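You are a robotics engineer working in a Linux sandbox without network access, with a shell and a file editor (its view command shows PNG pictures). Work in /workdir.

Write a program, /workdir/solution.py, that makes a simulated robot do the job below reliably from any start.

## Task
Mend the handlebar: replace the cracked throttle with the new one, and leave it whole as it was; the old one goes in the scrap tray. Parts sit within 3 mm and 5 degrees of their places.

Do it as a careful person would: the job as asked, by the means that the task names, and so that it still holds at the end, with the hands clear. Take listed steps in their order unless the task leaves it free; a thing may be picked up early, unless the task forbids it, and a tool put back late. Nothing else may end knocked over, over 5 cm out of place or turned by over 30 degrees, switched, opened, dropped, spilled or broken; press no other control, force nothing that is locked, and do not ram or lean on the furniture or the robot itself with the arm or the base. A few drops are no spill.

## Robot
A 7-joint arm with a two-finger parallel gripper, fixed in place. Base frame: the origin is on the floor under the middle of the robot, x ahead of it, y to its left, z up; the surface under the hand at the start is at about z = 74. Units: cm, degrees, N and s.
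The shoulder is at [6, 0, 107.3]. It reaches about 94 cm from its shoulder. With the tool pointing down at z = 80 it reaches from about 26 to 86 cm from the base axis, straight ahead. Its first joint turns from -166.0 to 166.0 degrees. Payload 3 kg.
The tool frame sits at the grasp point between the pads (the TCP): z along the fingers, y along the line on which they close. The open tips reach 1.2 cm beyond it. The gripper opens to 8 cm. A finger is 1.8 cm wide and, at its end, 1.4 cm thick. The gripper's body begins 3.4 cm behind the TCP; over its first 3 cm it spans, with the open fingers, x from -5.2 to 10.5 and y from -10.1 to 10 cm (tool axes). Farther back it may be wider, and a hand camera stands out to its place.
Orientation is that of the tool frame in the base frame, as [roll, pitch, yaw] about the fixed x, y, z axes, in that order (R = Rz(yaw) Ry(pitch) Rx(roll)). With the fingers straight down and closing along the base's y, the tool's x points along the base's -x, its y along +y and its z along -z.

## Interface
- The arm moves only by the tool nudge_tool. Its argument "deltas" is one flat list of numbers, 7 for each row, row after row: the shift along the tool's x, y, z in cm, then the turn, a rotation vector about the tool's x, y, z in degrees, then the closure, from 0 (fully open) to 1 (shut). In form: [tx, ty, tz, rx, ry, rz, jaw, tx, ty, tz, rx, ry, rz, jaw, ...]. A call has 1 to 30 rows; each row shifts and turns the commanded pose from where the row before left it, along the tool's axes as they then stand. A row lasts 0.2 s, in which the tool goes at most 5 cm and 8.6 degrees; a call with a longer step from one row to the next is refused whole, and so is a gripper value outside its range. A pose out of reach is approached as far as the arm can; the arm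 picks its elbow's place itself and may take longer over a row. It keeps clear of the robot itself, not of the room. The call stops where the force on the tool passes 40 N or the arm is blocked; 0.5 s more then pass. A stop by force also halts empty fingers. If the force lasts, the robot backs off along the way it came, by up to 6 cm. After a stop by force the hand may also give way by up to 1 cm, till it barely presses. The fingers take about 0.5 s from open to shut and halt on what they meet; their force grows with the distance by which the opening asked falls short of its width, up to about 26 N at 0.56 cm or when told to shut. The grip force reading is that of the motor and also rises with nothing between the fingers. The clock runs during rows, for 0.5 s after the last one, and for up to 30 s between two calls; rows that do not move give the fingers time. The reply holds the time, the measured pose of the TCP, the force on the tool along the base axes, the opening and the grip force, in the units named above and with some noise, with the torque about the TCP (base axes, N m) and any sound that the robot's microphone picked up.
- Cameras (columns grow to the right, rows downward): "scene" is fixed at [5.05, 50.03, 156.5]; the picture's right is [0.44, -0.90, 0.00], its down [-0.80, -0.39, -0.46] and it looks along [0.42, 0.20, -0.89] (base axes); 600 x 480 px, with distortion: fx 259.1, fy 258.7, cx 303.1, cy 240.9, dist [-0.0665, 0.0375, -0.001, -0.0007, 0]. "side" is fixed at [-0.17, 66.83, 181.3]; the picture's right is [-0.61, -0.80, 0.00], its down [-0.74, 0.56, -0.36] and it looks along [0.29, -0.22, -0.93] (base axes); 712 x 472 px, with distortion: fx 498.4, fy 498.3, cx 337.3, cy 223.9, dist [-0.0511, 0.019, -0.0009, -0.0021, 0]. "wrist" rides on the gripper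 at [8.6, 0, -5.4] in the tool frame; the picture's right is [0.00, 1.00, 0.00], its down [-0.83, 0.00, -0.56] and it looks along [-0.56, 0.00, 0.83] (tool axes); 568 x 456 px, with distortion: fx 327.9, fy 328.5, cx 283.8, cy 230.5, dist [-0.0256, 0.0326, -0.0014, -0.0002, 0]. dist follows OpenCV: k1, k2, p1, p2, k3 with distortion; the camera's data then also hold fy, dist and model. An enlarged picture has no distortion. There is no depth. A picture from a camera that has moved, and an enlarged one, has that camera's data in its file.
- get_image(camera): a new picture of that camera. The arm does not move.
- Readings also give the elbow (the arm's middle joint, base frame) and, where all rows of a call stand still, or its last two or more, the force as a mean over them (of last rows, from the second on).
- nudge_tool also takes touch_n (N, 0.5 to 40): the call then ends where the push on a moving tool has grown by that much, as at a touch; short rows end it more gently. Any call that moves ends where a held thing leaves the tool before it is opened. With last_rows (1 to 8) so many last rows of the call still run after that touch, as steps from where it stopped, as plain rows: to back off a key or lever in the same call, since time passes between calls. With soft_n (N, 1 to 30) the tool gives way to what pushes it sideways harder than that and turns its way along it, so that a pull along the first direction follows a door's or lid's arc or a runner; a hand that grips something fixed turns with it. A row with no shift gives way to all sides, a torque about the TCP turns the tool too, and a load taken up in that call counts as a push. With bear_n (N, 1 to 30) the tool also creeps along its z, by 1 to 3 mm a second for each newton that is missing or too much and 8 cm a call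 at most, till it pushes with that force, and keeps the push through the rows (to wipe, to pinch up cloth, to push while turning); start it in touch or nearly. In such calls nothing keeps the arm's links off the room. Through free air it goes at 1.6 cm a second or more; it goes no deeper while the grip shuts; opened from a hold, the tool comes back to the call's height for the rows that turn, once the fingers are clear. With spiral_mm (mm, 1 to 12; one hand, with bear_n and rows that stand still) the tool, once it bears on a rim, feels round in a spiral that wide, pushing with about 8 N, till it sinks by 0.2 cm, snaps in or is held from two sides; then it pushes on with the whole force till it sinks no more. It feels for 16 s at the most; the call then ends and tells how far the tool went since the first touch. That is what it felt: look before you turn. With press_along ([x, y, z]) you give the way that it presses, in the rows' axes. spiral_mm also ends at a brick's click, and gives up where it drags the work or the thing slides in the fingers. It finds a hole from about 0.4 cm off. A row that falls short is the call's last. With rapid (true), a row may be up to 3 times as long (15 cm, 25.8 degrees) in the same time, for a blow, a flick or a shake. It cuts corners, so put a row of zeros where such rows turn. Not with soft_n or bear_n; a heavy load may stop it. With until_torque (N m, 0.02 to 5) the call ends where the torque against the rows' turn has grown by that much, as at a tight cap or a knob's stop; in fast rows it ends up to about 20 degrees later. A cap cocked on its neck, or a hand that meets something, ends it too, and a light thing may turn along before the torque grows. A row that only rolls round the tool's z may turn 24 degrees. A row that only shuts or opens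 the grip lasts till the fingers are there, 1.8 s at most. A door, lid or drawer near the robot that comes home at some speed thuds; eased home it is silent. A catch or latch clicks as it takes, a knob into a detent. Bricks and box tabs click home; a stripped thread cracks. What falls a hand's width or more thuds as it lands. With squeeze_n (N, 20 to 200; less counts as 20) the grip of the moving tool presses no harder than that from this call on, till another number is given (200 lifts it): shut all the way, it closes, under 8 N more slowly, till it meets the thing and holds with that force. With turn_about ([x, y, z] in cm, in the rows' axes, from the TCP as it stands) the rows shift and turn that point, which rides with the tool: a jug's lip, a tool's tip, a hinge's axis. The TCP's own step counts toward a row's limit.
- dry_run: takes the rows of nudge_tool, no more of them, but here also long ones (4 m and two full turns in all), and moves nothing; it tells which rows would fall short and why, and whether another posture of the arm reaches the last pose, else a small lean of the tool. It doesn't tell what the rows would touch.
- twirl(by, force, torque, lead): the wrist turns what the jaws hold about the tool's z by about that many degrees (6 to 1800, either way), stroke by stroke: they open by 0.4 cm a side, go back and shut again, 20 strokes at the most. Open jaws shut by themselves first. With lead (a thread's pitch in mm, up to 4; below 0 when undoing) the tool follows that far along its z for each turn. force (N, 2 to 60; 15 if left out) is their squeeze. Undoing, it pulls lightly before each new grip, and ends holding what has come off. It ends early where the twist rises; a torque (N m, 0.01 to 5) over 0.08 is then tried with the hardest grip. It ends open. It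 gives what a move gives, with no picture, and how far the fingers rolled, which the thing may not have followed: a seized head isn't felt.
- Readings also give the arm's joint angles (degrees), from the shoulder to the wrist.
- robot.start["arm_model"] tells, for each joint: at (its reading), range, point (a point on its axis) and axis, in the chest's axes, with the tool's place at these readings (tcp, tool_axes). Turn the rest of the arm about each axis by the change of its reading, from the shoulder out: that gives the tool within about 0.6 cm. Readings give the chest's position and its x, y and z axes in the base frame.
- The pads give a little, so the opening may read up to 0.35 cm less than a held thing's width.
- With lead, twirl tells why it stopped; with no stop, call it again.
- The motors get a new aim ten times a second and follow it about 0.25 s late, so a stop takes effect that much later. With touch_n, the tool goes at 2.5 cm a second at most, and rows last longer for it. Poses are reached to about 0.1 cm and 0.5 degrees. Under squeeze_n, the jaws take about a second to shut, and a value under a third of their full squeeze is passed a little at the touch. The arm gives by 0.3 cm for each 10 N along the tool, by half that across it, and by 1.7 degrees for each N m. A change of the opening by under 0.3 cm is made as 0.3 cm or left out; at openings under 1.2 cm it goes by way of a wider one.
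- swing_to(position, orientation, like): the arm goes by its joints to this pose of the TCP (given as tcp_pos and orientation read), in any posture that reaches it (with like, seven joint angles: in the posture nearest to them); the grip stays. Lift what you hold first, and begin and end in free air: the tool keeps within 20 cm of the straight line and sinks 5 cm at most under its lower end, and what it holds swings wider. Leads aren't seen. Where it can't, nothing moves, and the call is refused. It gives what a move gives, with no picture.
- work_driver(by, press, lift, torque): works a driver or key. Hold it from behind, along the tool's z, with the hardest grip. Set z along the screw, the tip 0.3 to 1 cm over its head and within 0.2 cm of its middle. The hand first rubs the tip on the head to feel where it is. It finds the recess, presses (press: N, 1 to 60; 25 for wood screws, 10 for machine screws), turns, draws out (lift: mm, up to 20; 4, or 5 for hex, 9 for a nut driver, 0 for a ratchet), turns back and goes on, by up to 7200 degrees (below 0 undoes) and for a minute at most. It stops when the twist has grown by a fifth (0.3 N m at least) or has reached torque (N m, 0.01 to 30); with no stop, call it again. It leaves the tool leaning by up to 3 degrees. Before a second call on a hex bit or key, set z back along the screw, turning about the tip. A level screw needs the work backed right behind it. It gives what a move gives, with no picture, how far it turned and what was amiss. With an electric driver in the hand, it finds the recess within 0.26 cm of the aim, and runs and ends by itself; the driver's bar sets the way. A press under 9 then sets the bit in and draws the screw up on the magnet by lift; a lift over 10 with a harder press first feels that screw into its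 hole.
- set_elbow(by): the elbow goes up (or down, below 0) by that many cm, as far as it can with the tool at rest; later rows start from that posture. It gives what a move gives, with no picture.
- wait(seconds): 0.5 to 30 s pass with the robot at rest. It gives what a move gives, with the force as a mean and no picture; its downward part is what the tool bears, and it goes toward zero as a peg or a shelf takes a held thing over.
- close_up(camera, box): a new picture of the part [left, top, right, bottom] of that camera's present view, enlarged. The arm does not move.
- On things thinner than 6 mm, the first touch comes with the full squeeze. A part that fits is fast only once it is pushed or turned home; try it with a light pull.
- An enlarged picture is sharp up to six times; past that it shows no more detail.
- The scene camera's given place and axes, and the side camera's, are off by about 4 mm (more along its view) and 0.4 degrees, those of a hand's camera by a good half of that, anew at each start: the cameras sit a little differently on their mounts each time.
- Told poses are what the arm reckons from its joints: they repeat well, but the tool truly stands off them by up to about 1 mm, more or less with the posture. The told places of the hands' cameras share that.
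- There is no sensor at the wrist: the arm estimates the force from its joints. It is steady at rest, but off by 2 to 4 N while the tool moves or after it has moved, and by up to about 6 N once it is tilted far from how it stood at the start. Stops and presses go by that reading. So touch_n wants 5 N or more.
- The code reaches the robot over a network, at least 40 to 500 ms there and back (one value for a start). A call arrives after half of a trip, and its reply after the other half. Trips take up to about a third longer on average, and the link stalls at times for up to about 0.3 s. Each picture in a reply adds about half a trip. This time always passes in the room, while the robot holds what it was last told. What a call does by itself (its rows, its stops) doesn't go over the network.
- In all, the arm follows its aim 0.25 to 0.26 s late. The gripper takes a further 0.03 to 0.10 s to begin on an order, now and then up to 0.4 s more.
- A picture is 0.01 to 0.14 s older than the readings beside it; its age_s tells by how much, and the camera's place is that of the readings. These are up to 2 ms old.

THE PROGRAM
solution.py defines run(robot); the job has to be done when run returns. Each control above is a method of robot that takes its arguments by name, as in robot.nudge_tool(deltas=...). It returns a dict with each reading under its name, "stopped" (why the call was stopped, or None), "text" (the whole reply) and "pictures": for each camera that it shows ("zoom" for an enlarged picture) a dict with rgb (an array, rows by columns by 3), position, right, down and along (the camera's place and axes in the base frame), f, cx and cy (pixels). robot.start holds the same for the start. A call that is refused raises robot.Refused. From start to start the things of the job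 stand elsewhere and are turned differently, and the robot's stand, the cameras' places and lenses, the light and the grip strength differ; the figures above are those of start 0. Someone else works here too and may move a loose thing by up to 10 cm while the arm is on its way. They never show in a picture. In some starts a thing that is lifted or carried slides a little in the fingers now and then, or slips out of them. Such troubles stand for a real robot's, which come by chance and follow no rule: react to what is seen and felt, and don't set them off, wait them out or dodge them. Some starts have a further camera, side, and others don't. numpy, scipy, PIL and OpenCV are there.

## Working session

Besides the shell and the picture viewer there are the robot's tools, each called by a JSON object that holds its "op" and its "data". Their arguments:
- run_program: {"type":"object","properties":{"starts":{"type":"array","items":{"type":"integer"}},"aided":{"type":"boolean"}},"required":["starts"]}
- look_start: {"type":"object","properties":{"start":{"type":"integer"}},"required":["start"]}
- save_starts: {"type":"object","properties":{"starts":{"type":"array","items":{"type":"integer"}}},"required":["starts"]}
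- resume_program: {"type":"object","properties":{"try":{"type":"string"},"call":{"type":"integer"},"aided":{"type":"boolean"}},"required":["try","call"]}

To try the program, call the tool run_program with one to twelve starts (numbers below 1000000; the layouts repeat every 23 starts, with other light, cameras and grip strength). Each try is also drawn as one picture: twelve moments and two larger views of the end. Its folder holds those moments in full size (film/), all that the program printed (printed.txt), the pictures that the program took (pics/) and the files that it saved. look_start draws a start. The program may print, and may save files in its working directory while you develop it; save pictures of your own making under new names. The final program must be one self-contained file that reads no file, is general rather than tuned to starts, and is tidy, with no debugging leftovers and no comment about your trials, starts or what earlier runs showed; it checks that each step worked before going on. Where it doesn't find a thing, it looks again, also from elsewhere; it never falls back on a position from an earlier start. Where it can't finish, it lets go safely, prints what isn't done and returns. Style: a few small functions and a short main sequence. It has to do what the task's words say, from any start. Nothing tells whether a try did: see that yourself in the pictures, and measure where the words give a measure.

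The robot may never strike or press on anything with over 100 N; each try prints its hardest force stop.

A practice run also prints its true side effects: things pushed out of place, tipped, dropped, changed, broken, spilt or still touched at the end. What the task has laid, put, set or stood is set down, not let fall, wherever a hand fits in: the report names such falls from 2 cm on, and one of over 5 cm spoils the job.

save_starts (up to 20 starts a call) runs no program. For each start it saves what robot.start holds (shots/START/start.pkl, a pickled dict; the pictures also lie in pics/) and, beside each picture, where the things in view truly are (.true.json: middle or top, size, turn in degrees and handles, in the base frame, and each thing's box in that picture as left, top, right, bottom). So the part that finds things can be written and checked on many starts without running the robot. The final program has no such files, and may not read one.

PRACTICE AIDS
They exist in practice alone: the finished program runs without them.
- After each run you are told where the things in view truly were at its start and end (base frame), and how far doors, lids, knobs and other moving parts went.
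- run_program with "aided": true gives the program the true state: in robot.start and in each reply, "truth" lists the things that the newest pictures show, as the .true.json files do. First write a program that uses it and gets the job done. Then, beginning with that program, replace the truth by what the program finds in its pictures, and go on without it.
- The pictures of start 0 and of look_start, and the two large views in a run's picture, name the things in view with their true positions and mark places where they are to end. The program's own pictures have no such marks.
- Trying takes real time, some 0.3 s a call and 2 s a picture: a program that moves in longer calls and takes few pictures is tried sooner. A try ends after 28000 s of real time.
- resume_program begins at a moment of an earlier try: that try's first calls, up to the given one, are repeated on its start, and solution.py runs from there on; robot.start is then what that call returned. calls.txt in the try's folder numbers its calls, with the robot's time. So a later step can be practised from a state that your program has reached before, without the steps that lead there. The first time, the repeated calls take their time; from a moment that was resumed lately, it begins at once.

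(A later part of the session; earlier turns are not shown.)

```bash
cd /workdir && ls && cat mk.sh && wc -l src/*.py && cat src/h_job.py
```

```text
base.py
col.py
data
dev.py
ed.py
lg.sh
m1.png
mc1.pkl
mc2.pkl
mk.sh
mont.py
o1.txt
o2.txt
pics
runs
shots
sm.sh
solution.py
src
src_v1
src_v2
src_v3
start0
t1.py
t10.py
t11.py
t12.py
t13.py
t14.py
t15.py
t16.py
t17.py
t18.py
t19.py
t2.py
t20.py
t21.py
t22.py
t23.py
t24.py
t3.py
t4.py
t5.py
t6.py
t7.py
t8.py
t9.py
tab.py
tr.sh
x1.py
x2.py
x2h.py
x3.py
x4.py
#!/bin/bash
cd /workdir; if [ "$1" = final ]; then cat src/[a-y]_*.py > solution.py; else cat src/[a-y]_*.py src/z_debug.py $@ > solution.py; fi; python3 -c "import ast;ast.parse(open('solution.py').read())"; wc -l solution.py
  134 src/a_geometry.py
   54 src/b_things.py
  185 src/c_vision.py
   93 src/d_find.py
  101 src/e_arm.py
  218 src/f_plan.py
  182 src/g_look.py
  292 src/h_job.py
   72 src/z_debug.py
 1331 total


# ----------------------------------------------------- handling the parts

DROOP = 0.1


def check_part(job, part):
    """Look whether a part is about where it is thought to be, and note its place more exactly.

    A part that has just been found from other sides may be hidden from this one.
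    """
    bench, before = job.bench, job.bench.places[part]
    settled = lying(part, before, carry(before, part.skin)[:, 2].min())
    guesses = [before, settled] if differ(settled, before, 0.6) else [before]
    view = job.look()
    score, pose = best_fit(part.solids, guesses, [view], bench.give_at(before), job.hiding(part))
    trusted, job.just_found = job.just_found is part, None
    if score > SURE:
        sight, sunk = at(view.pose) - at(pose), bench.table - carry(pose, part.skin)[:, 2].min()
        bench.places[part] = shift(sight / sight[2] * max(0, sunk)) @ pose
    elif not trusted:
        raise Trouble(f"the {part.name} is not where it was")


def differ(a, b, cm):
    return np.linalg.norm(at(a) - at(b)) > cm or angle(axis_of(a), axis_of(b)) > 12 * cm


def is_squashed(job):
    return job.part is GRIP and job.arm.opening < job.hold.width - 0.15


def squashed(part, hold, opening):
    """The shape of a soft part in the fingers: narrower between them and wider across."""
    closing = hold.tool[:3, 1]
    across = np.cross(X, closing)
    stretch = np.eye(3) + (opening / hold.width - 1) * (np.outer(closing, closing) - np.outer(across, across) / 2)
    return [Solid(solid.corners @ stretch, solid.colour, 0.3) for solid in part.solids]


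def check_opening(job):
    if abs(job.arm.opening - job.firm_opening) > (0.25 if job.part is GRIP else 0.16):
        raise Trouble(f"the {job.part.name} is slipping out of the fingers")


def check_hold(job):
    """Look how the part sits in the fingers. Returns whether it has slid in them."""
    check_opening(job)
    part, view, tool, before = job.part, job.look(), job.arm.tool, job.held_pose()
    solids = squashed(part, job.hold, job.arm.opening) if is_squashed(job) else part.solids
    slid = [tool @ shift([x, 0, z]) @ turn(Y, a) @ inv(job.hold.tool) for x in (-1, 0, 1) for z in (0, 0.6) for a in range(-30, 31, 10)]
    score, pose = best_fit(solids, [before], [view], IN_HAND, job.hiding(part))
    if score < 0.75:
        other, other_pose = best_fit(solids, slid, [view], IN_HAND, job.hiding(part))
        score, pose = (other, other_pose) if other > score + 0.1 else (score, pose)
    if score < SURE:
        raise Trouble(f"the {part.name} is not seen in the fingers")
    job.hold = job.hold._replace(tool=inv(pose) @ tool)
    return differ(pose, before, 0.45)


def close_gently(arm, width):
    """Hold the rubber grip so lightly that it stays nearly round. The jaws take a while to settle on it."""
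    for _ in range(6):
        arm.grip(width + 0.4)
        arm.grip(width - 0.48, rows=3)
        arm.grip(width - 0.48, rows=4)
        if not arm.reading["stopped"] and 3 < arm.reading["grasp_force"] < 13 and arm.opening < width - 0.15:
            return True
    return False


def close_firmly(arm, width):
    arm.grip(0)
    return -0.4 < arm.opening - width < 0.3


def close_anyhow(arm, _):
    arm.grip(0)
    return arm.opening > 0.8


def reach_for(job, part, hold):
    """Bring the open fingers round a part. Returns False if a last look shows that it has moved."""
    arm, before = job.arm, job.bench.places[part]
    arm.grip(hold.width + hold.slack)
    travel(job, way_out(before @ hold.tool)[-1])
    check_part(job, part)
    if differ(job.bench.places[part], before, 1.0):
        return False
    way = way_out(job.bench.places[part] @ hold.tool)
    arm.move(way[-1], way[-2], pace=2)
    if arm.feel(way[1], way[0], force=8):
        raise Trouble(f"the hand met something on its way to the {part.name}")
    return True


def pick_up(job, part, goal):
    """Take a part, with a hold that suits the goal if there is one."""
    arm, bench = job.arm, job.bench
    proper = plan_grasp(bench, part, goal.spots(bench, part)) or plan_grasp(bench, part, the_table(bench, part))
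    hold = proper or rough_hold(bench, part)
    if not reach_for(job, part, hold):
        return
    pose = bench.places[part]
    close = close_anyhow if not proper else close_gently if part is GRIP and not bench.on_bar(pose) else close_firmly
    if not close(arm, hold.width):
        arm.grip(hold.width + hold.slack)
        raise Trouble(f"the fingers have not closed on the {part.name}")
    job.part, job.hold, job.firm_opening = part, hold, arm.opening
    del bench.places[part]
    if not proper:
        raise Trouble(f"the {part.name} must be laid where the hand has more room")
    arm.move(way_off(bench, part, pose, arm.aim)[-1] if bench.on_bar(pose) else way_out(arm.aim)[2], pace=0.6)
    check_opening(job)


def let_go(job):
    """Open the fingers and draw back."""
    job.bench.places[job.part], job.part = job.held_pose(), None
    job.arm.grip(max(job.arm.opening, job.hold.width) + job.hold.slack)
    job.arm.move(*way_out(job.arm.aim), pace=1.5)


def set_down(job, pose):
    way = way_out(pose @ job.hold.tool)
    job.arm.move(way[2], pace=1)
    touched = job.arm.feel(way[1], force=8) or job.arm.feel(shift(-UP * 0.8) @ way[0], force=5, pace=0.2)
    if not touched or differ(job.held_pose(), pose, 0.6):
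        raise Trouble(f"the {job.part.name} has not come to rest where it should")


def short_of(job, pose):
    """How far the held part still has to go along the bar."""
    return (at(job.held_pose()) - at(pose)) @ axis_of(job.bench.bar)


def push(job, pose, beyond, force, pace):
    """Push the held part along the bar to so far beyond a pose. Returns whether it was stopped."""
    return job.arm.feel(shift(-(short_of(job, pose) + beyond) * axis_of(job.bench.bar)) @ job.arm.aim, force=force, pace=pace)


def snap_in(job, pose):
    if not job.arm.heard("snap", "click"):
        push(job, pose, 2, force=30, pace=0.15)
        if not job.arm.heard("snap", "click"):
            raise Trouble("the cap has not snapped in")


def push_home(job, pose):
    """Slide a threaded part on, twisting it where it sticks, till it meets the one before."""
    job.arm.grip(0)
    for _ in range(4):
        if short_of(job, pose) > 0.6 and push(job, pose, -0.4, force=15, pace=0.5) and short_of(job, pose) > 1:
            job.arm.send(way_wriggling(job.bench, job.arm.aim)[:9])
    if not push(job, pose, 1.2, force=10, pace=0.15):
        job.arm.move(job.arm.tool)


def slide_on(job, pose):
    """Thread the part on to the bar, or the cap into it, and bring it to a pose."""
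    arm, bench, part = job.arm, job.bench, job.part
    out, homeward = axis_of(bench.bar), IN_ITS_SEAT.holds_at(bench, part, pose)
    before = way_off(bench, part, pose, pose @ job.hold.tool)[-1]
    arm.move(before, pace=1)
    arm.move(shift(-out) @ before, pace=0.5)
    start = short_of(job, pose)
    if part is GRIP:
        arm.send(way_wriggling(bench, shift(DROOP * UP - 0.2 * out) @ arm.aim))
    elif homeward or push(job, pose, 0, force=8, pace=0.15):
        arm.seek(-out)
    if short_of(job, pose) > start - 1 or (is_squashed(job) and arm.opening < job.firm_opening + 0.1):
        raise Trouble(f"the {part.name} has missed the bar")
    if homeward:
        (snap_in if part is CAP else push_home)(job, pose)


def destination(job, goal):
    """The best pose for the held part: at the goal if this hold allows it, else on the table for another hold."""
    bench, part = job.bench, job.part
    for spots in (goal.spots, the_table):
        _, pose = easiest(bench, part, job.hold, spots(bench, part), bench.obstacles())
        if pose is not None:
            return pose
    raise Trouble(f"there is no place for the {part.name}")


def put(job, goal):
    """Carry the held part to its destination, leave it there and see that it has stayed."""
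    bench, part = job.bench, job.part
    for _ in range(4):
        pose = destination(job, goal)
        travel(job, hover(bench, part, pose, pose @ job.hold.tool))
        if not check_hold(job):
            (slide_on if bench.on_bar(pose) else set_down)(job, pose)
            let_go(job)
            return check_part(job, part)
    raise Trouble(f"the {part.name} keeps sliding in the fingers")


def lay_down(job):
    """Lower a badly held part till it touches a bit of table that is clear and in easy reach."""
    arm, bench, hold = job.arm, job.bench, job.hold
    points = bench.obstacles()
    low = points[points[:, 2] < bench.table + 13, :2]

    def drawback(spot):
        clear, far = np.linalg.norm(low - spot[:2], axis=1).min(), np.linalg.norm(spot - SHOULDER)
        return np.linalg.norm(spot - at(arm.aim)) / 8 - min(6, clear) + 4 * ramp(far, 78, 90)

    for spot in sorted(carry(bench.bar, corners_of(range(0, 22, 2), range(-16, 7, 2), [-BAR_HEIGHT])), key=drawback):
        above, down = (shift(spot + UP * height - at(arm.aim)) @ arm.aim for height in (7, 1.5))
        rooms = hand_room(steps_along([above, down], 1.5) + way_out(down), 0, min(8, hold.width + hold.slack), points, -99)
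        if np.isfinite(strain(down)) and rooms.min() > SCANT:
            travel(job, above)
            arm.feel(down, force=6, pace=0.3)
            return


def get_clear(job):
    """After a step that failed: empty the hand without dropping anything, and draw back."""
    arm, bench, part = job.arm, job.bench, job.part
    arm.aim = arm.tool
    if part is None:
        return arm.move(*way_out(arm.aim), pace=1.5)
    pose = job.held_pose()
    threaded = bench.on_bar(pose) and (inv(bench.bar) @ pose)[0, 3] < -0.3
    if arm.opening > 0.8 and not threaded:
        arm.move(way_off(bench, part, pose, arm.aim)[-1] if bench.on_bar(pose) else way_out(arm.aim)[2], pace=0.6)
        lay_down(job)
    let_go(job)
    if not threaded:
        bench.places[part] = lying(part, bench.places[part], bench.table)


# ----------------------------------------------------------------- the job

STEPS = [(CAP, OFF_THE_BAR), (GRIP, OFF_THE_BAR), (COLLAR, OFF_THE_BAR), (OLD, IN_THE_TRAY),
         (NEW, IN_ITS_SEAT), (COLLAR, IN_ITS_SEAT), (GRIP, IN_ITS_SEAT), (CAP, IN_ITS_SEAT)]


def get_to_know(job):
    """Survey the workplace, if need be again from other heights."""
    for height in (38, 45, 33):
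        try:
            return first_survey(job, height)
        except Trouble as trouble:
            print("Looking again:", trouble)
    raise Lost("the things for the job were not found")


def bring(job, part, goal, sure=True):
    """Get a part to its goal. After a mishap the hand is emptied and everything is looked for afresh."""
    for _ in range(14):
        try:
            if not sure:
                get_clear(job)
                survey(job, part)
                sure = True
            if goal.holds_at(job.bench, part, job.bench.places[part]):
                return
            pick_up(job, part, goal)
            if job.part:
                put(job, goal)
        except Trouble as trouble:
            print("Going over it again:", trouble)
            sure = False
    raise Lost(f"the {part.name} could not be put {goal.words}")


def give_up(job, reason, steps):
    """Say what is left undone, empty the hand and draw back."""
    print(f"Stopped: {reason}. Not done:", "; ".join(f"{part.name} {goal.words}" for part, goal in steps))
    for _ in range(3):
        try:
            return get_clear(job)
        except Trouble as trouble:
            print("In drawing back:", trouble)


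def run(robot):
    job, steps = Job(robot), list(STEPS)
    try:
        get_to_know(job)
        while steps:
            bring(job, *steps[0])
            steps.pop(0)
        steps.append((OLD, IN_THE_TRAY))
        bring(job, OLD, IN_THE_TRAY, sure=False)
    except Lost as reason:
        give_up(job, reason, steps)
```

```bash
cd /workdir && cat src/a_geometry.py src/b_things.py src/e_arm.py
```

```text
"""Replace the cracked throttle on the handlebar.

The wrist camera finds the bar, the parts rest, the scrap tray and the parts by
fitting their outlines. Cap, grip and collar wait on the rest while the throttle
is changed. Units are cm, degrees and N. A pose is a 4x4 matrix; a part's x axis
is its own axis and points towards the free end of the bar.
"""
import copy
import itertools
from collections import namedtuple

import cv2
import numpy as np
from scipy.ndimage import gaussian_filter1d
from scipy.spatial import ConvexHull
from scipy.spatial.transform import Rotation

X, Y, UP = np.eye(3)


class Trouble(Exception):
    """A step did not work."""


class Lost(Exception):
    """The job cannot be finished."""


# ---------------------------------------------------------------- geometry

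def unit(v):
    return v / np.linalg.norm(v, axis=-1, keepdims=True)


def shift(v):
    pose = np.eye(4)
    pose[:3, 3] = v
    return pose


def turn(axis, degrees=1.0):
    pose = np.eye(4)
    pose[:3, :3] = Rotation.from_rotvec(axis * degrees, degrees=True).as_matrix()
    return pose


def frame(origin, x, z=UP):
    """The pose whose x axis is x and whose z axis is as near to z as it can be."""
    x = unit(x)
    y = unit(np.cross(z if abs(unit(z) @ x) < 0.999 else np.roll(z, 1), x))
    pose = shift(origin)
    pose[:3, :3] = np.column_stack([x, y, np.cross(x, y)])
    return pose


def inv(pose):
    return np.linalg.inv(pose)


def at(pose):
    return pose[:3, 3]


def axis_of(pose):
    return pose[:3, 0]


def carry(pose, points):
    return points @ pose[:3, :3].T + at(pose)


def angle(a, b):
    return np.degrees(np.arccos(np.clip(unit(a) @ unit(b), -1, 1)))


def rotation(pose):
    return Rotation.from_matrix(pose[:3, :3]).as_rotvec(degrees=True)


def skin_of(triangles, spacing):
    """Points spread over triangles; their corners come first."""
    points = [triangles.reshape(-1, 3)]
    for a, b, c in triangles:
        n = int(2 * max(np.linalg.norm(b - a), np.linalg.norm(c - a)) / spacing) + 2
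        s, t = np.mgrid[0:1:n * 1j, 0:1:n * 1j].reshape(2, -1)
        points.append((a + np.outer(s, b - a) + np.outer(t, c - a))[s + t < 1.001])
    points = np.vstack(points)
    return points[np.unique(np.floor(points / spacing), axis=0, return_index=True)[1]]


class Solid:
    """A convex body of one colour, with points along its edges and over its skin."""

    def __init__(self, corners, colour=None, spacing=0.5):
        hull = ConvexHull(corners)
        self.corners, self.colour = corners, colour
        self.planes = np.unique(hull.equations.round(6), axis=0)
        edges = []
        for i, (face, others) in enumerate(zip(hull.simplices, hull.neighbors)):
            for k, j in enumerate(others):
                sides = hull.equations[[i, j], :3]
                if j > i and sides[0] @ sides[1] < 0.9999:
                    a, b = corners[np.delete(face, k)]
                    n = int(np.linalg.norm(b - a) / spacing) + 1
                    edges += [[a + (b - a) * (t + 0.5) / n, unit(b - a), *sides] for t in range(n)]
        self.edges = np.array(edges)
        self.skin = skin_of(corners[hull.simplices], max(spacing, 0.7))

    def entry(self, eye, points):
        """Where the lines from eye (0) to the points (1) enter the body; inf if they miss."""
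        height = self.planes[:, :3] @ eye + self.planes[:, 3]
        rate = (points - eye) @ self.planes[:, :3].T + 1e-12
        enter = np.where(rate < 0, -height / rate, 0).max(1)
        leave = np.where(rate > 0, -height / rate, np.inf).min(1)
        return np.where(enter < leave, enter, np.inf)


def corners_of(x, y, z):
    return np.array(list(itertools.product(x, y, z)), float)


def block(x, y, z, colour=None):
    return Solid(corners_of(x, y, z), colour)


def tapered(one_end, other_end, colour=None, spacing=0.5):
    return Solid(np.vstack([one_end, other_end]), colour, spacing)


def drum(x0, x1, radius, colour=None, chamfer=0.06):
    t = np.linspace(0, 2 * np.pi, 48, endpoint=False)
    rings = [(x0, radius - chamfer), (x0 + chamfer, radius), (x1 - chamfer, radius), (x1, radius - chamfer)]
    return Solid(np.vstack([np.c_[x + 0 * t, r * np.cos(t), r * np.sin(t)] for x, r in rings]), colour, 0.3)



# -------------------------------------------------------------- the things

class Thing:
    """solids are what the camera looks for. The hand keeps clear of them, or of the walls of a hollow thing."""

    def __init__(self, name, solids, walls=None):
        self.name, self.solids = name, solids
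        self.skin = np.vstack([solid.skin for solid in walls or solids])


class Part(Thing):
    """A round part.

    drums are (from, to, radius, chamfer), and the first is the one to grip, at one
    of the spots. seat is the part's place, counted from the bar's end.
    """

    def __init__(self, name, colour, seat, spots, drums):
        super().__init__(name, [drum(a, b, r, colour, c) for a, b, r, c in drums])
        self.colour, self.seat, self.spots, self.drums = colour, seat, spots, drums
        self.inner, self.outer = min(d[0] for d in drums), max(d[1] for d in drums)
        self.width, self.radius = 2 * drums[0][2], max(d[2] for d in drums)


CAP = Part("bar end cap", "black", 0.2, [0.85, 0.3], [(-0.17, 1.4, 1.68, 0.1), (-1.4, -0.17, 0.78, 0.06)])
GRIP = Part("half grip", "brown", -3.35, [0, 2], [(-3.3, 3.3, 1.59, 0.06)])
COLLAR = Part("spacer collar", "red", -7.4, [0.35], [(-0.7, 0.7, 1.78, 0.06)])
THROTTLE = [(-0.8, 3.2, 1.75, 0.06), (-3.2, -0.8, 2.2, 0.2)]
OLD = Part("cracked throttle", "grey", -11.3, [0.6, 2], THROTTLE)
NEW = Part("new throttle", "black", -11.3, [0.6, 2], THROTTLE)
FITTED = (OLD, COLLAR, GRIP, CAP)
PARTS = (NEW, *FITTED)

BAR_HEIGHT, RAIL_HEIGHT, RAIL_GAP, TRAY_FLOOR = 10.5, 2.0, 1.05, 0.4
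CRADLE = [-11.3, 0, 3.3]
BAR = Thing("handlebar", [drum(-16, 0, 1.11), drum(-17, -14.5, 1.7, "black"), drum(-55, -17, 1.7),
                          block((-29.4, -24.6), (-2.6, 9.5), (-2.6, 3)), block((-29, -25), (5.5, 9.5), (-10.5, 5.2)),
                          block((-31.5, -22.5), (3, 12), (-10.5, -9.6))])
REST = Thing("parts rest", [block((-17.5, 17.5), (-3, 3), (0, 0.6), "wood")] + [
    block(x, (RAIL_GAP * side, 1.65 * side), (0.6, RAIL_HEIGHT), "wood") for x in ((-5.4, 17), (-12, -8.2)) for side in (1, -1)])
TRAY = Thing("scrap tray", [tapered(corners_of((-7.1, 7.1), (-5.1, 5.1), [0]), corners_of((-7.5, 7.5), (-5.5, 5.5), [3]), "yellow")],
             [wall for side in (1, -1) for wall in (block((-7.5, 7.5), (4.9 * side, 5.5 * side), (0, 3)),
                                                    block((6.9 * side, 7.5 * side), (-5.5, 5.5), (0, 3)))])
LEAFLET = Thing("leaflet", [tapered(corners_of((-21, 21), (0, 0.2), [0]), corners_of((-21, 21), (13.7, 13.9), [26.5]), "paper", 1.5)])

FINGER = [block((-0.95, 0.95), (-0.05, 1.45), (-1.1, 1.25), "black"),
          tapered(corners_of((-1, 1), (0.7, 1.5), [-1.0]), corners_of((-1.2, 1.2), (1.3, 3.0), [-3.6]))]
OPEN_PADS = [Solid(corners_of((-0.81, 0.89), (3.97 * side, 4.94 * side), (-0.56, 0.97)), "black", 0.2) for side in (1, -1)]
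HAND = np.array([[(-2, 2), (-10.2, 10.2), (-7, -3.4)], [(-3, 3), (-10.2, 10.2), (-10.5, -7)],
                 [(-5.3, 0), (-1.6, 1.6), (-10, -4.4)], [(7.3, 11), (-1.6, 1.6), (-8.6, -4.4)],
                 [(0, 9.5), (-1, 1), (-11, -7)], [(-5, 6), (-9.5, 6), (-14, -10)], [(-6, 6), (-6, 6), (-27, -14)]])
ASSEMBLY = [drum(a + p.seat, b + p.seat, r, p.colour, c) for p in FITTED for a, b, r, c in p.drums]


# ----------------------------------------------------------------- the arm

SHOULDER = np.array([6, 0, 107.3])
HAND_LENGTH, WRIST_OFFSET = 20.7, 8.8
DOWN = turn(X, 180)


def lean_and_yaw(tools):
    """Tool poses as a lean from straight down, a yaw, and how far that is from the middle of the wrist's range."""
    x, z, out = tools[..., :3, 0], tools[..., :3, 2], tools[..., :3, 3] - SHOULDER
    lean = unit(np.cross(z, UP) + 1e-12) * np.degrees(np.arccos((-z[..., 2:]).clip(-1, 1)))
    x = x + x[..., 2:] / (1.000001 - z[..., 2:]) * (z - UP)
    middle = np.degrees(np.arctan2(out[..., 1], out[..., 0])) + 225
    twist = (np.degrees(np.arctan2(x[..., 1], x[..., 0])) - middle + 180) % 360 - 180
    return lean, middle + twist, twist


def strain(tools):
    """How awkward tool poses are for the arm; inf where it is not sure to reach them."""
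    lean, _, twist = lean_and_yaw(tools)
    lean, z = np.linalg.norm(lean, axis=-1), tools[..., :3, 2]
    wrist = tools[..., :3, 3] - HAND_LENGTH * z - SHOULDER
    reach = np.hypot(np.sum(wrist * z, -1), np.linalg.norm(np.cross(wrist, z), axis=-1) - WRIST_OFFSET)
    able = (lean < 56) & (np.abs(twist) < 156) & (20 < reach) & (reach < 70.5)
    return np.where(able, lean / 20 + ramp(np.abs(twist), 100, 156) + 3 * ramp(reach, 62, 70.5), np.inf)


def steps_along(way, cm, degrees=7.0):
    """Poses along a way, without its first, at most so many cm and degrees apart."""
    poses = []
    for a, b in zip(way, way[1:]):
        (lean0, lean1), (yaw0, yaw1), _ = lean_and_yaw(np.array([a, b]))
        n = max(np.linalg.norm(at(b) - at(a)) / cm, (np.linalg.norm(lean1 - lean0) + abs(yaw1 - yaw0)) / degrees)
        for t in np.linspace(0, 1, int(n + 0.999) + 1)[1:]:
            poses.append(shift(at(a) + t * (at(b) - at(a))) @ turn(lean0 + t * (lean1 - lean0)) @ turn(UP, yaw0 + t * (yaw1 - yaw0)) @ DOWN)
    return poses


class Arm:
    """The arm and its gripper. aim is the commanded pose, tool the measured one."""

    def __init__(self, robot):
        self.robot, self.reading, self.closure = robot, robot.start, 0.0
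        self.aim = self.tool

    @property
    def tool(self):
        pose = shift(self.reading["tcp_pos"])
        pose[:3, :3] = Rotation.from_euler("xyz", self.reading["orientation"], degrees=True).as_matrix()
        return pose

    @property
    def opening(self):
        return self.reading["opening"]

    def nudge(self, rows, **options):
        try:
            self.reading = self.robot.nudge_tool(deltas=[float(v) for v in rows], **options)
        except self.robot.Refused as refusal:
            self.aim = self.tool
            raise Trouble(str(refusal)) from refusal

    def send(self, poses, **options):
        """Go through the poses. Returns whether a touch ended the move."""
        for first in range(0, len(poses), 30):
            rows = []
            for pose in poses[first:first + 30]:
                step, self.aim = inv(self.aim) @ pose, pose
                rows += [*at(step), *rotation(step), self.closure]
            self.nudge(rows, **options)
            if self.reading["stopped"]:
                self.aim = self.tool
                if options and "left the tool" not in self.reading["stopped"]:
                    return True
                raise Trouble(self.reading["stopped"])
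        return False

    def move(self, *way, pace=4.0):
        """Move through free air, at pace cm a row."""
        self.send(steps_along([self.aim, *way], pace))
        miss, self.aim = inv(self.tool) @ self.aim, self.tool
        if np.linalg.norm(at(miss)) > 1 or np.linalg.norm(rotation(miss)) > 4:
            raise Trouble("the arm fell short of its goal")

    def feel(self, *way, force, pace=0.4):
        """Move slowly and stop at a touch. Returns whether there was one."""
        return self.send(steps_along([self.aim, *way], pace, 2.0), touch_n=force)

    def seek(self, way):
        """Push gently along a way, feeling round for the hole, and on till it goes no farther."""
        self.send([self.aim] * 2, bear_n=10, spiral_mm=5, press_along=[float(v) for v in way @ self.aim[:3, :3]])
        self.aim = self.tool

    def grip(self, opening, rows=1):
        self.closure = float(np.clip(1 - opening / 8, 0, 1))
        self.nudge([0, 0, 0, 0, 0, 0, self.closure] * rows)

    def heard(self, *sounds):
        return any(sound in line for line in self.reading["text"].splitlines() if line.startswith("heard") for sound in sounds)
```

```bash
cd /workdir && cat src/f_plan.py src/g_look.py
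```

```text
# ---------------------------------------------------------------- planning

Hold = namedtuple("Hold", "tool width cost slack", defaults=[1.6])
SCANT, AMPLE = 0.5, 2.0
ROLLS = np.array([turn(X, roll) for roll in np.arange(0, 360, 7.5)])


class Bench:
    """What is known of the workplace. places holds the poses of the things that are not in the hand."""

    def __init__(self, bar):
        self.places = {}
        self.set_bar(bar)

    def set_bar(self, bar):
        self.bar, self.table = bar, bar[2, 3] - BAR_HEIGHT
        self.places.update({BAR: bar, **{part: self.seat(part) for part in FITTED}})

    def seat(self, part):
        return self.bar @ shift(X * part.seat)

    def on_bar(self, pose):
        along, *across = at(inv(self.bar) @ pose)
        return np.linalg.norm(across) < 0.8 and along < 4

    def give_at(self, pose):
        return ON_BAR if self.on_bar(pose) else LOOSE

    def in_tray(self, pose):
        return (np.abs(at(inv(self.places[TRAY]) @ pose)) < [6.2, 4.2, 4]).all()

    def has_room_for(self, part, pose):
        """Whether a part can be there: above the table and not within another part."""
        others = [part_room(other, self.places[other], at(pose)[None]) for other in PARTS if other is not part and other in self.places]
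        return min(others) > 0 and carry(pose, part.skin)[:, 2].min() > self.table - 0.7

    def obstacles(self, but=None):
        return np.vstack([carry(pose, thing.skin) for thing, pose in self.places.items() if thing is not but])

    def hiding(self, but=None):
        return [(thing.solids, pose) for thing, pose in self.places.items() if thing not in (but, REST, TRAY, LEAFLET)]


def hand_room(tools, narrow, wide, points, table):
    """The room (cm) round the hand at each tool pose, for openings from narrow to wide. The fingers need a fifth of it."""
    finger = np.array([[(-0.9, 0.9), (narrow / 2, wide / 2 + 1.4), (-1, 1.2)],
                       [(-1.1, 1.1), (narrow / 2 + 0.6, wide / 2 + 2.7), (-3.4, -1)]])
    boxes, weights = np.vstack([HAND, finger, finger * [[1], [-1], [1]]]), [1] * len(HAND) + [5] * 4
    middles, halves, tools = boxes.mean(2), np.ptp(boxes, axis=2) / 2, np.array(tools)
    local = (points - tools[:, None, :3, 3]) @ tools[:, :3, :3]
    near = (np.abs(local - [3, 0, -13]) < [10, 12, 15]).all(-1)
    rooms = np.full(near.shape, AMPLE)
    rooms[near] = (np.linalg.norm((np.abs(local[near][:, None] - middles) - halves).clip(0), axis=2) * weights).min(1)
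    heights = tools[:, 2, 3:] + tools[:, 2, :3] @ middles.T - np.abs(tools[:, 2, :3]) @ halves.T - table
    return np.hstack([rooms, heights * weights]).min(1).clip(max=AMPLE)


def part_room(part, pose, points):
    local = carry(inv(pose), points)
    along, out = local[:, 0], np.hypot(local[:, 1], local[:, 2])
    return min(np.hypot(np.maximum(a - along, along - b).clip(0), (out - r).clip(0)).min() for a, b, r, _ in part.drums)


def way_out(tool):
    """From a grasp to the place from which the hand looks at it."""
    lifted = shift(UP * 0.8) @ tool
    return [tool] + [lifted @ shift(-UP * back) for back in (0, 2, 4, 6.5)]


def way_off(bench, part, pose, tool):
    """From a grasp on the bar to where the part is clear of the bar's end."""
    length = 1.5 - part.inner - (inv(bench.bar) @ pose)[0, 3]
    return [shift(axis_of(bench.bar) * d) @ tool for d in np.linspace(0, length, 8)]


def way_wriggling(bench, tool):
    """From just before the bar's end, 2.5 cm on, twisting to and fro as one does with rubber."""
    rolls = itertools.cycle((0, 7, 14, 7, 0, -7, -14, -7))
    return [bench.bar @ shift(-X * d) @ turn(X, roll) @ inv(bench.bar) @ tool for d, roll in zip(np.linspace(0, 2.5, 25), rolls)]


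def hover(bench, part, pose, tool):
    """Where the hand stops to look at the held part: before the bar's end, above the tray's rim, or just above the place."""
    if bench.on_bar(pose):
        return shift(3 * axis_of(bench.bar) + 2.5 * UP) @ way_off(bench, part, pose, tool)[-1]
    return way_out(tool)[-1 if bench.in_tray(pose) else 2]


def room_to_work(bench, part, hold, pose, points):
    """The least room there is in taking a part from a pose, or in putting it there."""
    tool = pose @ hold.tool
    way, wide = way_out(tool), min(8, hold.width + hold.slack)
    room = hand_room(way[:1], hold.width, wide, points, bench.table)[0]
    if room < SCANT:
        return room
    room = min(room, *hand_room(way[1:], hold.width, wide, points, bench.table))
    if bench.on_bar(pose):
        way = way_off(bench, part, pose, tool)
        way += [hover(bench, part, pose, tool), *(way_wriggling(bench, way[-2])[2::4] if part is GRIP else [])]
        return min(room, *hand_room(way, hold.width, hold.width, points, bench.table))
    return min(room, *(2 * part_room(part, t @ inv(hold.tool), points) for t in way[2:]))


def holds(part):
    """The ways to hold a part, across its width or by its ends: tool poses in the part's frame."""
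    slants = [(pitch, 0.3) for pitch in range(-50, 51, 10)] + [(-50, 0.8), (50, 0.8), (-70, 1.1), (70, 1.1)]
    across = [Hold(shift(X * spot) @ turn(Y, pitch) @ turn(UP, yaw) @ DOWN @ shift(-UP * shy), part.width, k / 2 + yaw / 90 + 6 * (shy - 0.3))
              for k, spot in enumerate(part.spots) for pitch, shy in slants for yaw in (0, 180)]
    by_ends = [Hold(shift(UP * min(1.3, part.radius - 0.8)) @ turn(UP, yaw) @ DOWN, part.outer - part.inner, 3) for yaw in (90, 270)]
    return [hold for hold in across + by_ends if hand_room([hold.tool], 8, 8, part.skin, -99) > SCANT]


def promising(bench, tools, costs, width, points, room):
    """The numbers of the tool poses at which a quick look finds room for the hand, the cheapest first."""
    order = np.argsort(costs)[:np.isfinite(costs).sum()]
    for first in range(0, len(order), 100):
        batch = order[first:first + 100]
        yield from batch[hand_room(tools[batch], width, width, points[::23], bench.table) > room]


def easiest(bench, part, hold, spots, points, limit=np.inf):
    """Of (cost, pose) spots, turned about their axes, the best to reach with this hold: its cost and pose."""
    poses = (np.array([pose for _, pose in spots]).reshape(-1, 1, 4, 4) @ ROLLS).reshape(-1, 4, 4)
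    costs, best = np.repeat([cost for cost, _ in spots], len(ROLLS)) + strain(poses @ hold.tool), (np.inf, None)
    for k in promising(bench, poses @ hold.tool, np.where(costs < limit, costs, np.inf), hold.width, points, SCANT):
        if costs[k] >= limit:
            break
        room = room_to_work(bench, part, hold, poses[k], points)
        if room > SCANT and costs[k] + 2 * (AMPLE - room) < limit:
            limit = costs[k] + 2 * (AMPLE - room)
            best = limit, poses[k]
    return best


def plan_grasp(bench, part, spots):
    """The best hold that serves where the part is and at one of the spots; None if there is none."""
    points, pose = bench.obstacles(but=part), bench.places[part]
    picks = []
    for hold in holds(part):
        cost, rolled = easiest(bench, part, hold, [(hold.cost, pose)], points)
        if rolled is not None:
            picks.append((cost, hold, rolled))
    limit, best = np.inf, None
    for cost, hold, rolled in sorted(picks, key=lambda pick: pick[0]):
        cost += easiest(bench, part, hold, spots, points, limit - cost)[0]
        if cost < limit:
            limit, best = cost, hold._replace(tool=inv(pose) @ rolled @ hold.tool)
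    return best


def rough_hold(bench, part):
    """For a part that lies awkwardly: any hold by which the fingers get round it, though it will turn in them."""
    pose, points = bench.places[part], bench.obstacles(but=part)
    turns = np.array([turn(UP, yaw) @ turn(X, roll) @ turn(Y, pitch) @ DOWN @ shift(-UP * shy) for yaw in range(0, 360, 10)
                      for roll in (0, -15, 15) for pitch in range(-54, 55, 9) for shy in (0.2, 0.8)])
    skew = np.degrees(np.arcsin(np.abs(turns[:, :3, 1] @ axis_of(pose)).clip(0, 1)))
    for along in (0, part.outer - 1, part.inner + 1):
        tools = shift(np.maximum(carry(pose, X * along), [-np.inf, -np.inf, bench.table + 1.45])) @ turns
        for k in promising(bench, tools, strain(tools) + np.minimum(skew, 90 - skew) / 10, 1.4, points, 0.7 * SCANT):
            x, y, z = carry(inv(tools[k]) @ pose, part.skin).T
            width = 2 * np.abs(y[(np.abs(x) < 1.3) & (z < 1.5)]).max()
            clear = hand_room(tools[k:k + 1], 8, 8, carry(pose, part.skin), -99)[0] > 0
            if clear and width < 7.1 and hand_room(way_out(tools[k]), 0.8 * width, width + 0.9, points, bench.table).min() > 0.7 * SCANT:
                return Hold(inv(pose) @ tools[k], width, np.inf, 0.9)
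    raise Lost(f"the hand cannot get at the {part.name}")


def free_spots(bench, part, spots, room):
    points = bench.obstacles(but=part)
    return [(cost, pose) for cost, pose in spots if part_room(part, shift(UP * 0.7) @ pose, points) > room]


def resting(part, place):
    """The pose in which a part, turned as place is, touches the level of place."""
    return shift(-UP * (part.skin @ place[2, :3]).min()) @ place


def lying(part, pose, floor):
    """The pose of a part that has sunk from a pose till it lies level on a floor."""
    return resting(part, frame([*at(pose)[:2], floor], axis_of(pose) * [1, 1, 0] + 1e-6))


def its_seat(bench, part):
    """The part's seat. The collar, which tips over easily, may first wait on the bar's end for a better hold."""
    return [(0, bench.seat(part))] + [(12, bench.bar @ shift(-1.3 * X))] * (part is COLLAR)


def the_table(bench, part):
    """Clear places on the table, from which the upright hand can take the part again."""
    lean = min(22, np.degrees(np.arctan2(part.outer - part.inner, 2 * part.radius)) / 2)
    places = np.array([bench.bar @ shift([x, y, -BAR_HEIGHT]) for x in range(4, 20, 2) for y in range(-16, 7, 2)])
    rooms = hand_room(places @ shift(UP * 1.8) @ DOWN, 0, 6, bench.obstacles(but=part)[::5], -99)
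    spots = [(8 + np.linalg.norm(at(place) - carry(bench.bar, [10, -4, -BAR_HEIGHT])) / 8 + 3 * (AMPLE - room) + abs(tilt) / 4,
              resting(part, place @ turn(Y, tilt))) for place, room in zip(places, rooms) for tilt in (0, -lean, lean)]
    return free_spots(bench, part, spots, 2.5)


def the_rest(bench, part):
    """Where a part may wait: on the rails, from their outer end on, or else on the table."""
    height = RAIL_HEIGHT + np.sqrt(part.radius ** 2 - RAIL_GAP ** 2)
    spots = [((16.2 - x) / 3, bench.places[REST] @ shift([x - part.outer, 0, height]))
             for x in np.arange(16.2, part.outer - part.inner - 5, -0.4)]
    return free_spots(bench, part, spots, 0.45) + the_table(bench, part)


def the_tray(bench, part):
    spots = [(np.hypot(x, y) / 4 + abs(tilt) / 8,
              resting(part, bench.places[TRAY] @ shift([x, y, TRAY_FLOOR]) @ turn(UP, yaw) @ turn(Y, tilt)))
             for x in (-3, 0, 3) for y in (-2.2, -1.2, 0, 1.2, 2.2) for yaw in range(0, 360, 30) for tilt in (0, -14, 14, -26, 26)]
    return free_spots(bench, part, spots, 0.4)


Goal = namedtuple("Goal", "words spots holds_at")
OFF_THE_BAR = Goal("off the bar", the_rest, lambda bench, part, pose: not bench.on_bar(pose) and not bench.in_tray(pose))
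IN_THE_TRAY = Goal("in the scrap tray", the_tray, lambda bench, part, pose: bench.in_tray(pose))
IN_ITS_SEAT = Goal("in its seat", its_seat, lambda bench, part, pose: np.linalg.norm(at(pose) - at(bench.seat(part))) < 0.3)


# --------------------------------------------------------- looking around

TABLE = 74.0
SURE = 0.5


class Job:
    """The robot and what it knows. part is what it holds, hold is how."""

    def __init__(self, robot):
        self.robot, self.arm = robot, Arm(robot)
        self.camera = Camera(robot.start["pictures"]["wrist"], self.arm.tool)
        self.bench = self.part = self.hold = self.firm_opening = self.just_found = None

    def look(self):
        return View(self.robot.get_image(camera="wrist")["pictures"]["wrist"], self.camera, self.arm.opening)

    def held_pose(self):
        return self.arm.tool @ inv(self.hold.tool)

    def hiding(self, but=None):
        held = [(self.part.solids, self.held_pose())] if self.part not in (None, but) else []
        return self.bench.hiding(but) + held

    def room(self, tools, every=1):
        """The least room that the hand and what it holds have at these poses."""
        points, opening = self.bench.obstacles()[::every], self.arm.opening
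        room = hand_room(tools, opening, opening, points, self.bench.table).min()
        if self.part:
            room = min(room, *(2 * part_room(self.part, tool @ inv(self.hold.tool), points) for tool in tools))
        return room


def ways(bench, start, goal):
    """Ways from pose to pose: drawn back along the fingers or the bar, then level at some height, straight or round a corner."""
    out, away = bench.bar[:3, 0], bench.bar[:3, 1]
    ends = [[pose @ shift(-UP * back) for back in (0, 4.5, 11)] + [shift(out * far) @ pose for far in (3, 6, 11)] for pose in (start, goal)]
    for a, b in itertools.product(*ends):
        yield [start, a, b, goal]
        for height in (6, 7.5, 9, 11.5, 14, 18, 23, 30):
            c, d = (shift(UP * (bench.table + height - pose[2, 3])) @ pose for pose in (a, b))
            across = away * ((at(d) - at(c)) @ away)
            for corner in (c, shift(0.4 * across) @ c, shift(across) @ c, shift(-0.4 * across) @ d, shift(-across) @ d):
                yield [start, a, c, corner, d, b, goal]


def effort(job, way):
    """A way's length. With a part in the hand height counts too, the more so going across, where it would roll, or near the edge."""
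    points = carry(inv(job.bench.bar), np.array([at(pose) for pose in way]))
    _, away, up = np.linspace(points[:-1], points[1:], 5).T
    steps = np.diff(points, axis=0)
    risk = ((up + BAR_HEIGHT) / 5) ** 2 * (1 + 2 * ramp(-away, 8, 20)) * bool(job.part)
    return np.linalg.norm(steps, axis=1).sum() + np.linalg.norm(steps * [1, 6, 1], axis=1) @ risk.mean(1)


def travel(job, goal):
    """Go to a pose by the easiest way that is clear; slowly, if a part is in the hand."""
    start = job.arm.aim
    choices = sorted(ways(job.bench, start, goal), key=lambda way: effort(job, way))
    for need in (max(SCANT, min(job.room([start]), job.room([goal])) - 0.2), SCANT / 2):
        for way in choices:
            reachable = np.isfinite(strain(np.array(way)))
            if reachable.all() == reachable[[0, -1]].all() and job.room(way[3:], 11) > need:
                steps = steps_along(way, 1.5) or [goal]
                if job.room(steps, 11) > need and job.room(steps) > need:
                    return job.arm.move(*way, pace=0.7 if job.part else 4.0)
    raise Trouble("there is no clear way for the hand")


def viewpoint(job, target, back, distance, tilt):
    """The tool pose whose camera looks at a target from the side back, tilted from straight down."""
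    along = -UP * np.cos(np.radians(tilt)) - unit(back) * np.sin(np.radians(tilt))
    return frame(target - distance * along, np.cross(back, UP), along) @ inv(job.camera.mount)


def looks(job, poses, most=9):
    """Pictures from those of the poses that the hand can reach."""
    views = []
    for pose in poses:
        if len(views) < most and np.isfinite(strain(pose)) and job.room([pose]) > 1.5:
            travel(job, pose)
            views.append(job.look())
    return views


def find_bar(job, height):
    """Sweep the camera over the table till the bar is in sight."""
    here = np.degrees(np.arctan2(job.arm.tool[1, 3], job.arm.tool[0, 3] - SHOULDER[0]))
    job.arm.move(shift(UP * (TABLE + height - job.arm.aim[2, 3])) @ job.arm.aim)
    for reach in (38, 50):
        for azimuth in sorted(range(-75, 76, 25), key=lambda a: (a % 50, abs(a - here))):
            job.arm.move(shift([SHOULDER[0], 0, TABLE + height]) @ turn(UP, azimuth) @ shift(X * reach) @ turn(Y, 180))
            score, bar = spot_bar(job.look(), TABLE)
            if score > SURE:
                return bar
    raise Trouble("the handlebar is not to be seen")


def outlooks(job):
    """Sets of pictures of the table from above: round the bar's end first, then farther afield."""
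    bar = job.bench.bar
    out, away = bar[:3, 0], bar[:3, 1]
    yield looks(job, [bar @ shift([-14, -12, 24]) @ turn(UP, -90) @ DOWN,
                      viewpoint(job, carry(bar, [2, -12, -10]), -away, 42, 15),
                      viewpoint(job, carry(bar, [-8, -8, -10]), out, 42, 34)])
    for x, y in ((-5, 2), (18, -6), (-28, -8), (-5, -22)):
        views = looks(job, [viewpoint(job, carry(bar, [x, y, -10]), back, 38, 25) for back in (-away, out, out - away, away)], 2)
        if views:
            yield views


def measure_bar(job):
    """Find the bar exactly from close views all round, which also refine the camera's mounting."""
    bench = job.bench
    out, away = bench.bar[:3, 0], bench.bar[:3, 1]
    sides = ((out, 34), (out + away, 30), (out - away, 55), (-away, 55), (-away - out, 20))
    views = looks(job, [viewpoint(job, carry(bench.bar, -6 * X), back, 20, tilt) for back, tilt in sides])
    bench.set_bar(fit(ASSEMBLY, bench.bar, views, (2, 2, 2, 0, 5, 5), (12, 8, 5) + FINE, camera_give=(0.06, 0.25)))
    if judge(ASSEMBLY, bench.bar, views) < SURE:
        raise Trouble("the handlebar does not look as it should")


def find_furniture(job, views):
    """Note where the views show the leaflet, the rest and the tray."""
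    bench, hiding = job.bench, job.hiding()
    found = {thing: spot_flat(thing.solids, views, bench.table, axis_of(bench.places.get(thing, bench.bar)), hiding) for thing in (REST, TRAY)}
    found[LEAFLET] = spot_leaflet(views, bench.bar, hiding)
    bench.places.update({thing: pose for thing, (score, pose) in found.items() if score > SURE})


def find_part(job, part, views, side=0):
    """Follow up what the views show of a part with closer looks, from that side on. Returns whether it was found."""
    bench, hiding = job.bench, job.hiding(part)
    out, away = bench.bar[:3, 0], bench.bar[:3, 1]
    sides = ((out, 30), (-away, 35), (out - away, 45), (out + away, 25), (-away - out, 25))
    for lead in leads(part, bench, views, hiding)[:3]:
        close = looks(job, [viewpoint(job, at(lead), back, distance, tilt)
                            for distance in (25, 32) for back, tilt in sides[side:] + sides[:side]], 2)
        if close:
            afresh = spot_on_bar(part, bench, close, hiding) if bench.on_bar(lead) else spot_part(part, at(lead), close, bench.table, hiding)
            score, pose = better(best_fit(part.solids, [lead], close, bench.give_at(lead), hiding), afresh)
            if score > SURE and bench.has_room_for(part, pose):
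                reversible = len(part.drums) == 1
                bench.places[part] = pose @ turn(UP, 180 * (reversible and axis_of(pose) @ (out + UP) < 0))
                return True
    return False


def survey(job, wanted):
    """Find out afresh where the loose things are. The search goes on till the wanted part is found."""
    bench, views = job.bench, outlooks(job)
    first = next(views)
    find_furniture(job, first)
    for part in PARTS:
        if part is not wanted and judge(part.solids, bench.places[part], first, job.hiding(part), 3.5) < SURE:
            find_part(job, part, first)
    if not any(find_part(job, wanted, some, k) for k, some in enumerate(itertools.chain([first], views))):
        raise Lost(f"the {wanted.name} is nowhere to be seen")
    job.just_found = wanted


def first_survey(job, height):
    """Find the bar, learn the camera's ways on it, and find the rest and the tray."""
    job.camera.error, job.camera.white = np.eye(4), None
    job.bench = bench = Bench(find_bar(job, height))
    views = outlooks(job)
    first = next(views)
    table = carry(bench.bar, corners_of(range(-10, 25, 2), range(-20, 6, 2), [-BAR_HEIGHT]))
    job.camera.white = np.median(first[1].colours(table[None])[0], axis=0) * first[1].white()
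    find_mounting(first)
    bench.set_bar(fit(ASSEMBLY, bench.bar, first, (2, 2, 2, 0, 0, 5), COARSE[1:] + FINE))
    find_furniture(job, first)
    measure_bar(job)
    for some in itertools.chain([first], views):
        find_furniture(job, some)
        if {REST, TRAY, LEAFLET} <= set(bench.places):
            break
    if not {REST, TRAY} <= set(bench.places):
        raise Trouble("the parts rest and the scrap tray are not both to be seen")
    bench.places[NEW] = bench.places[REST] @ shift(CRADLE)
```

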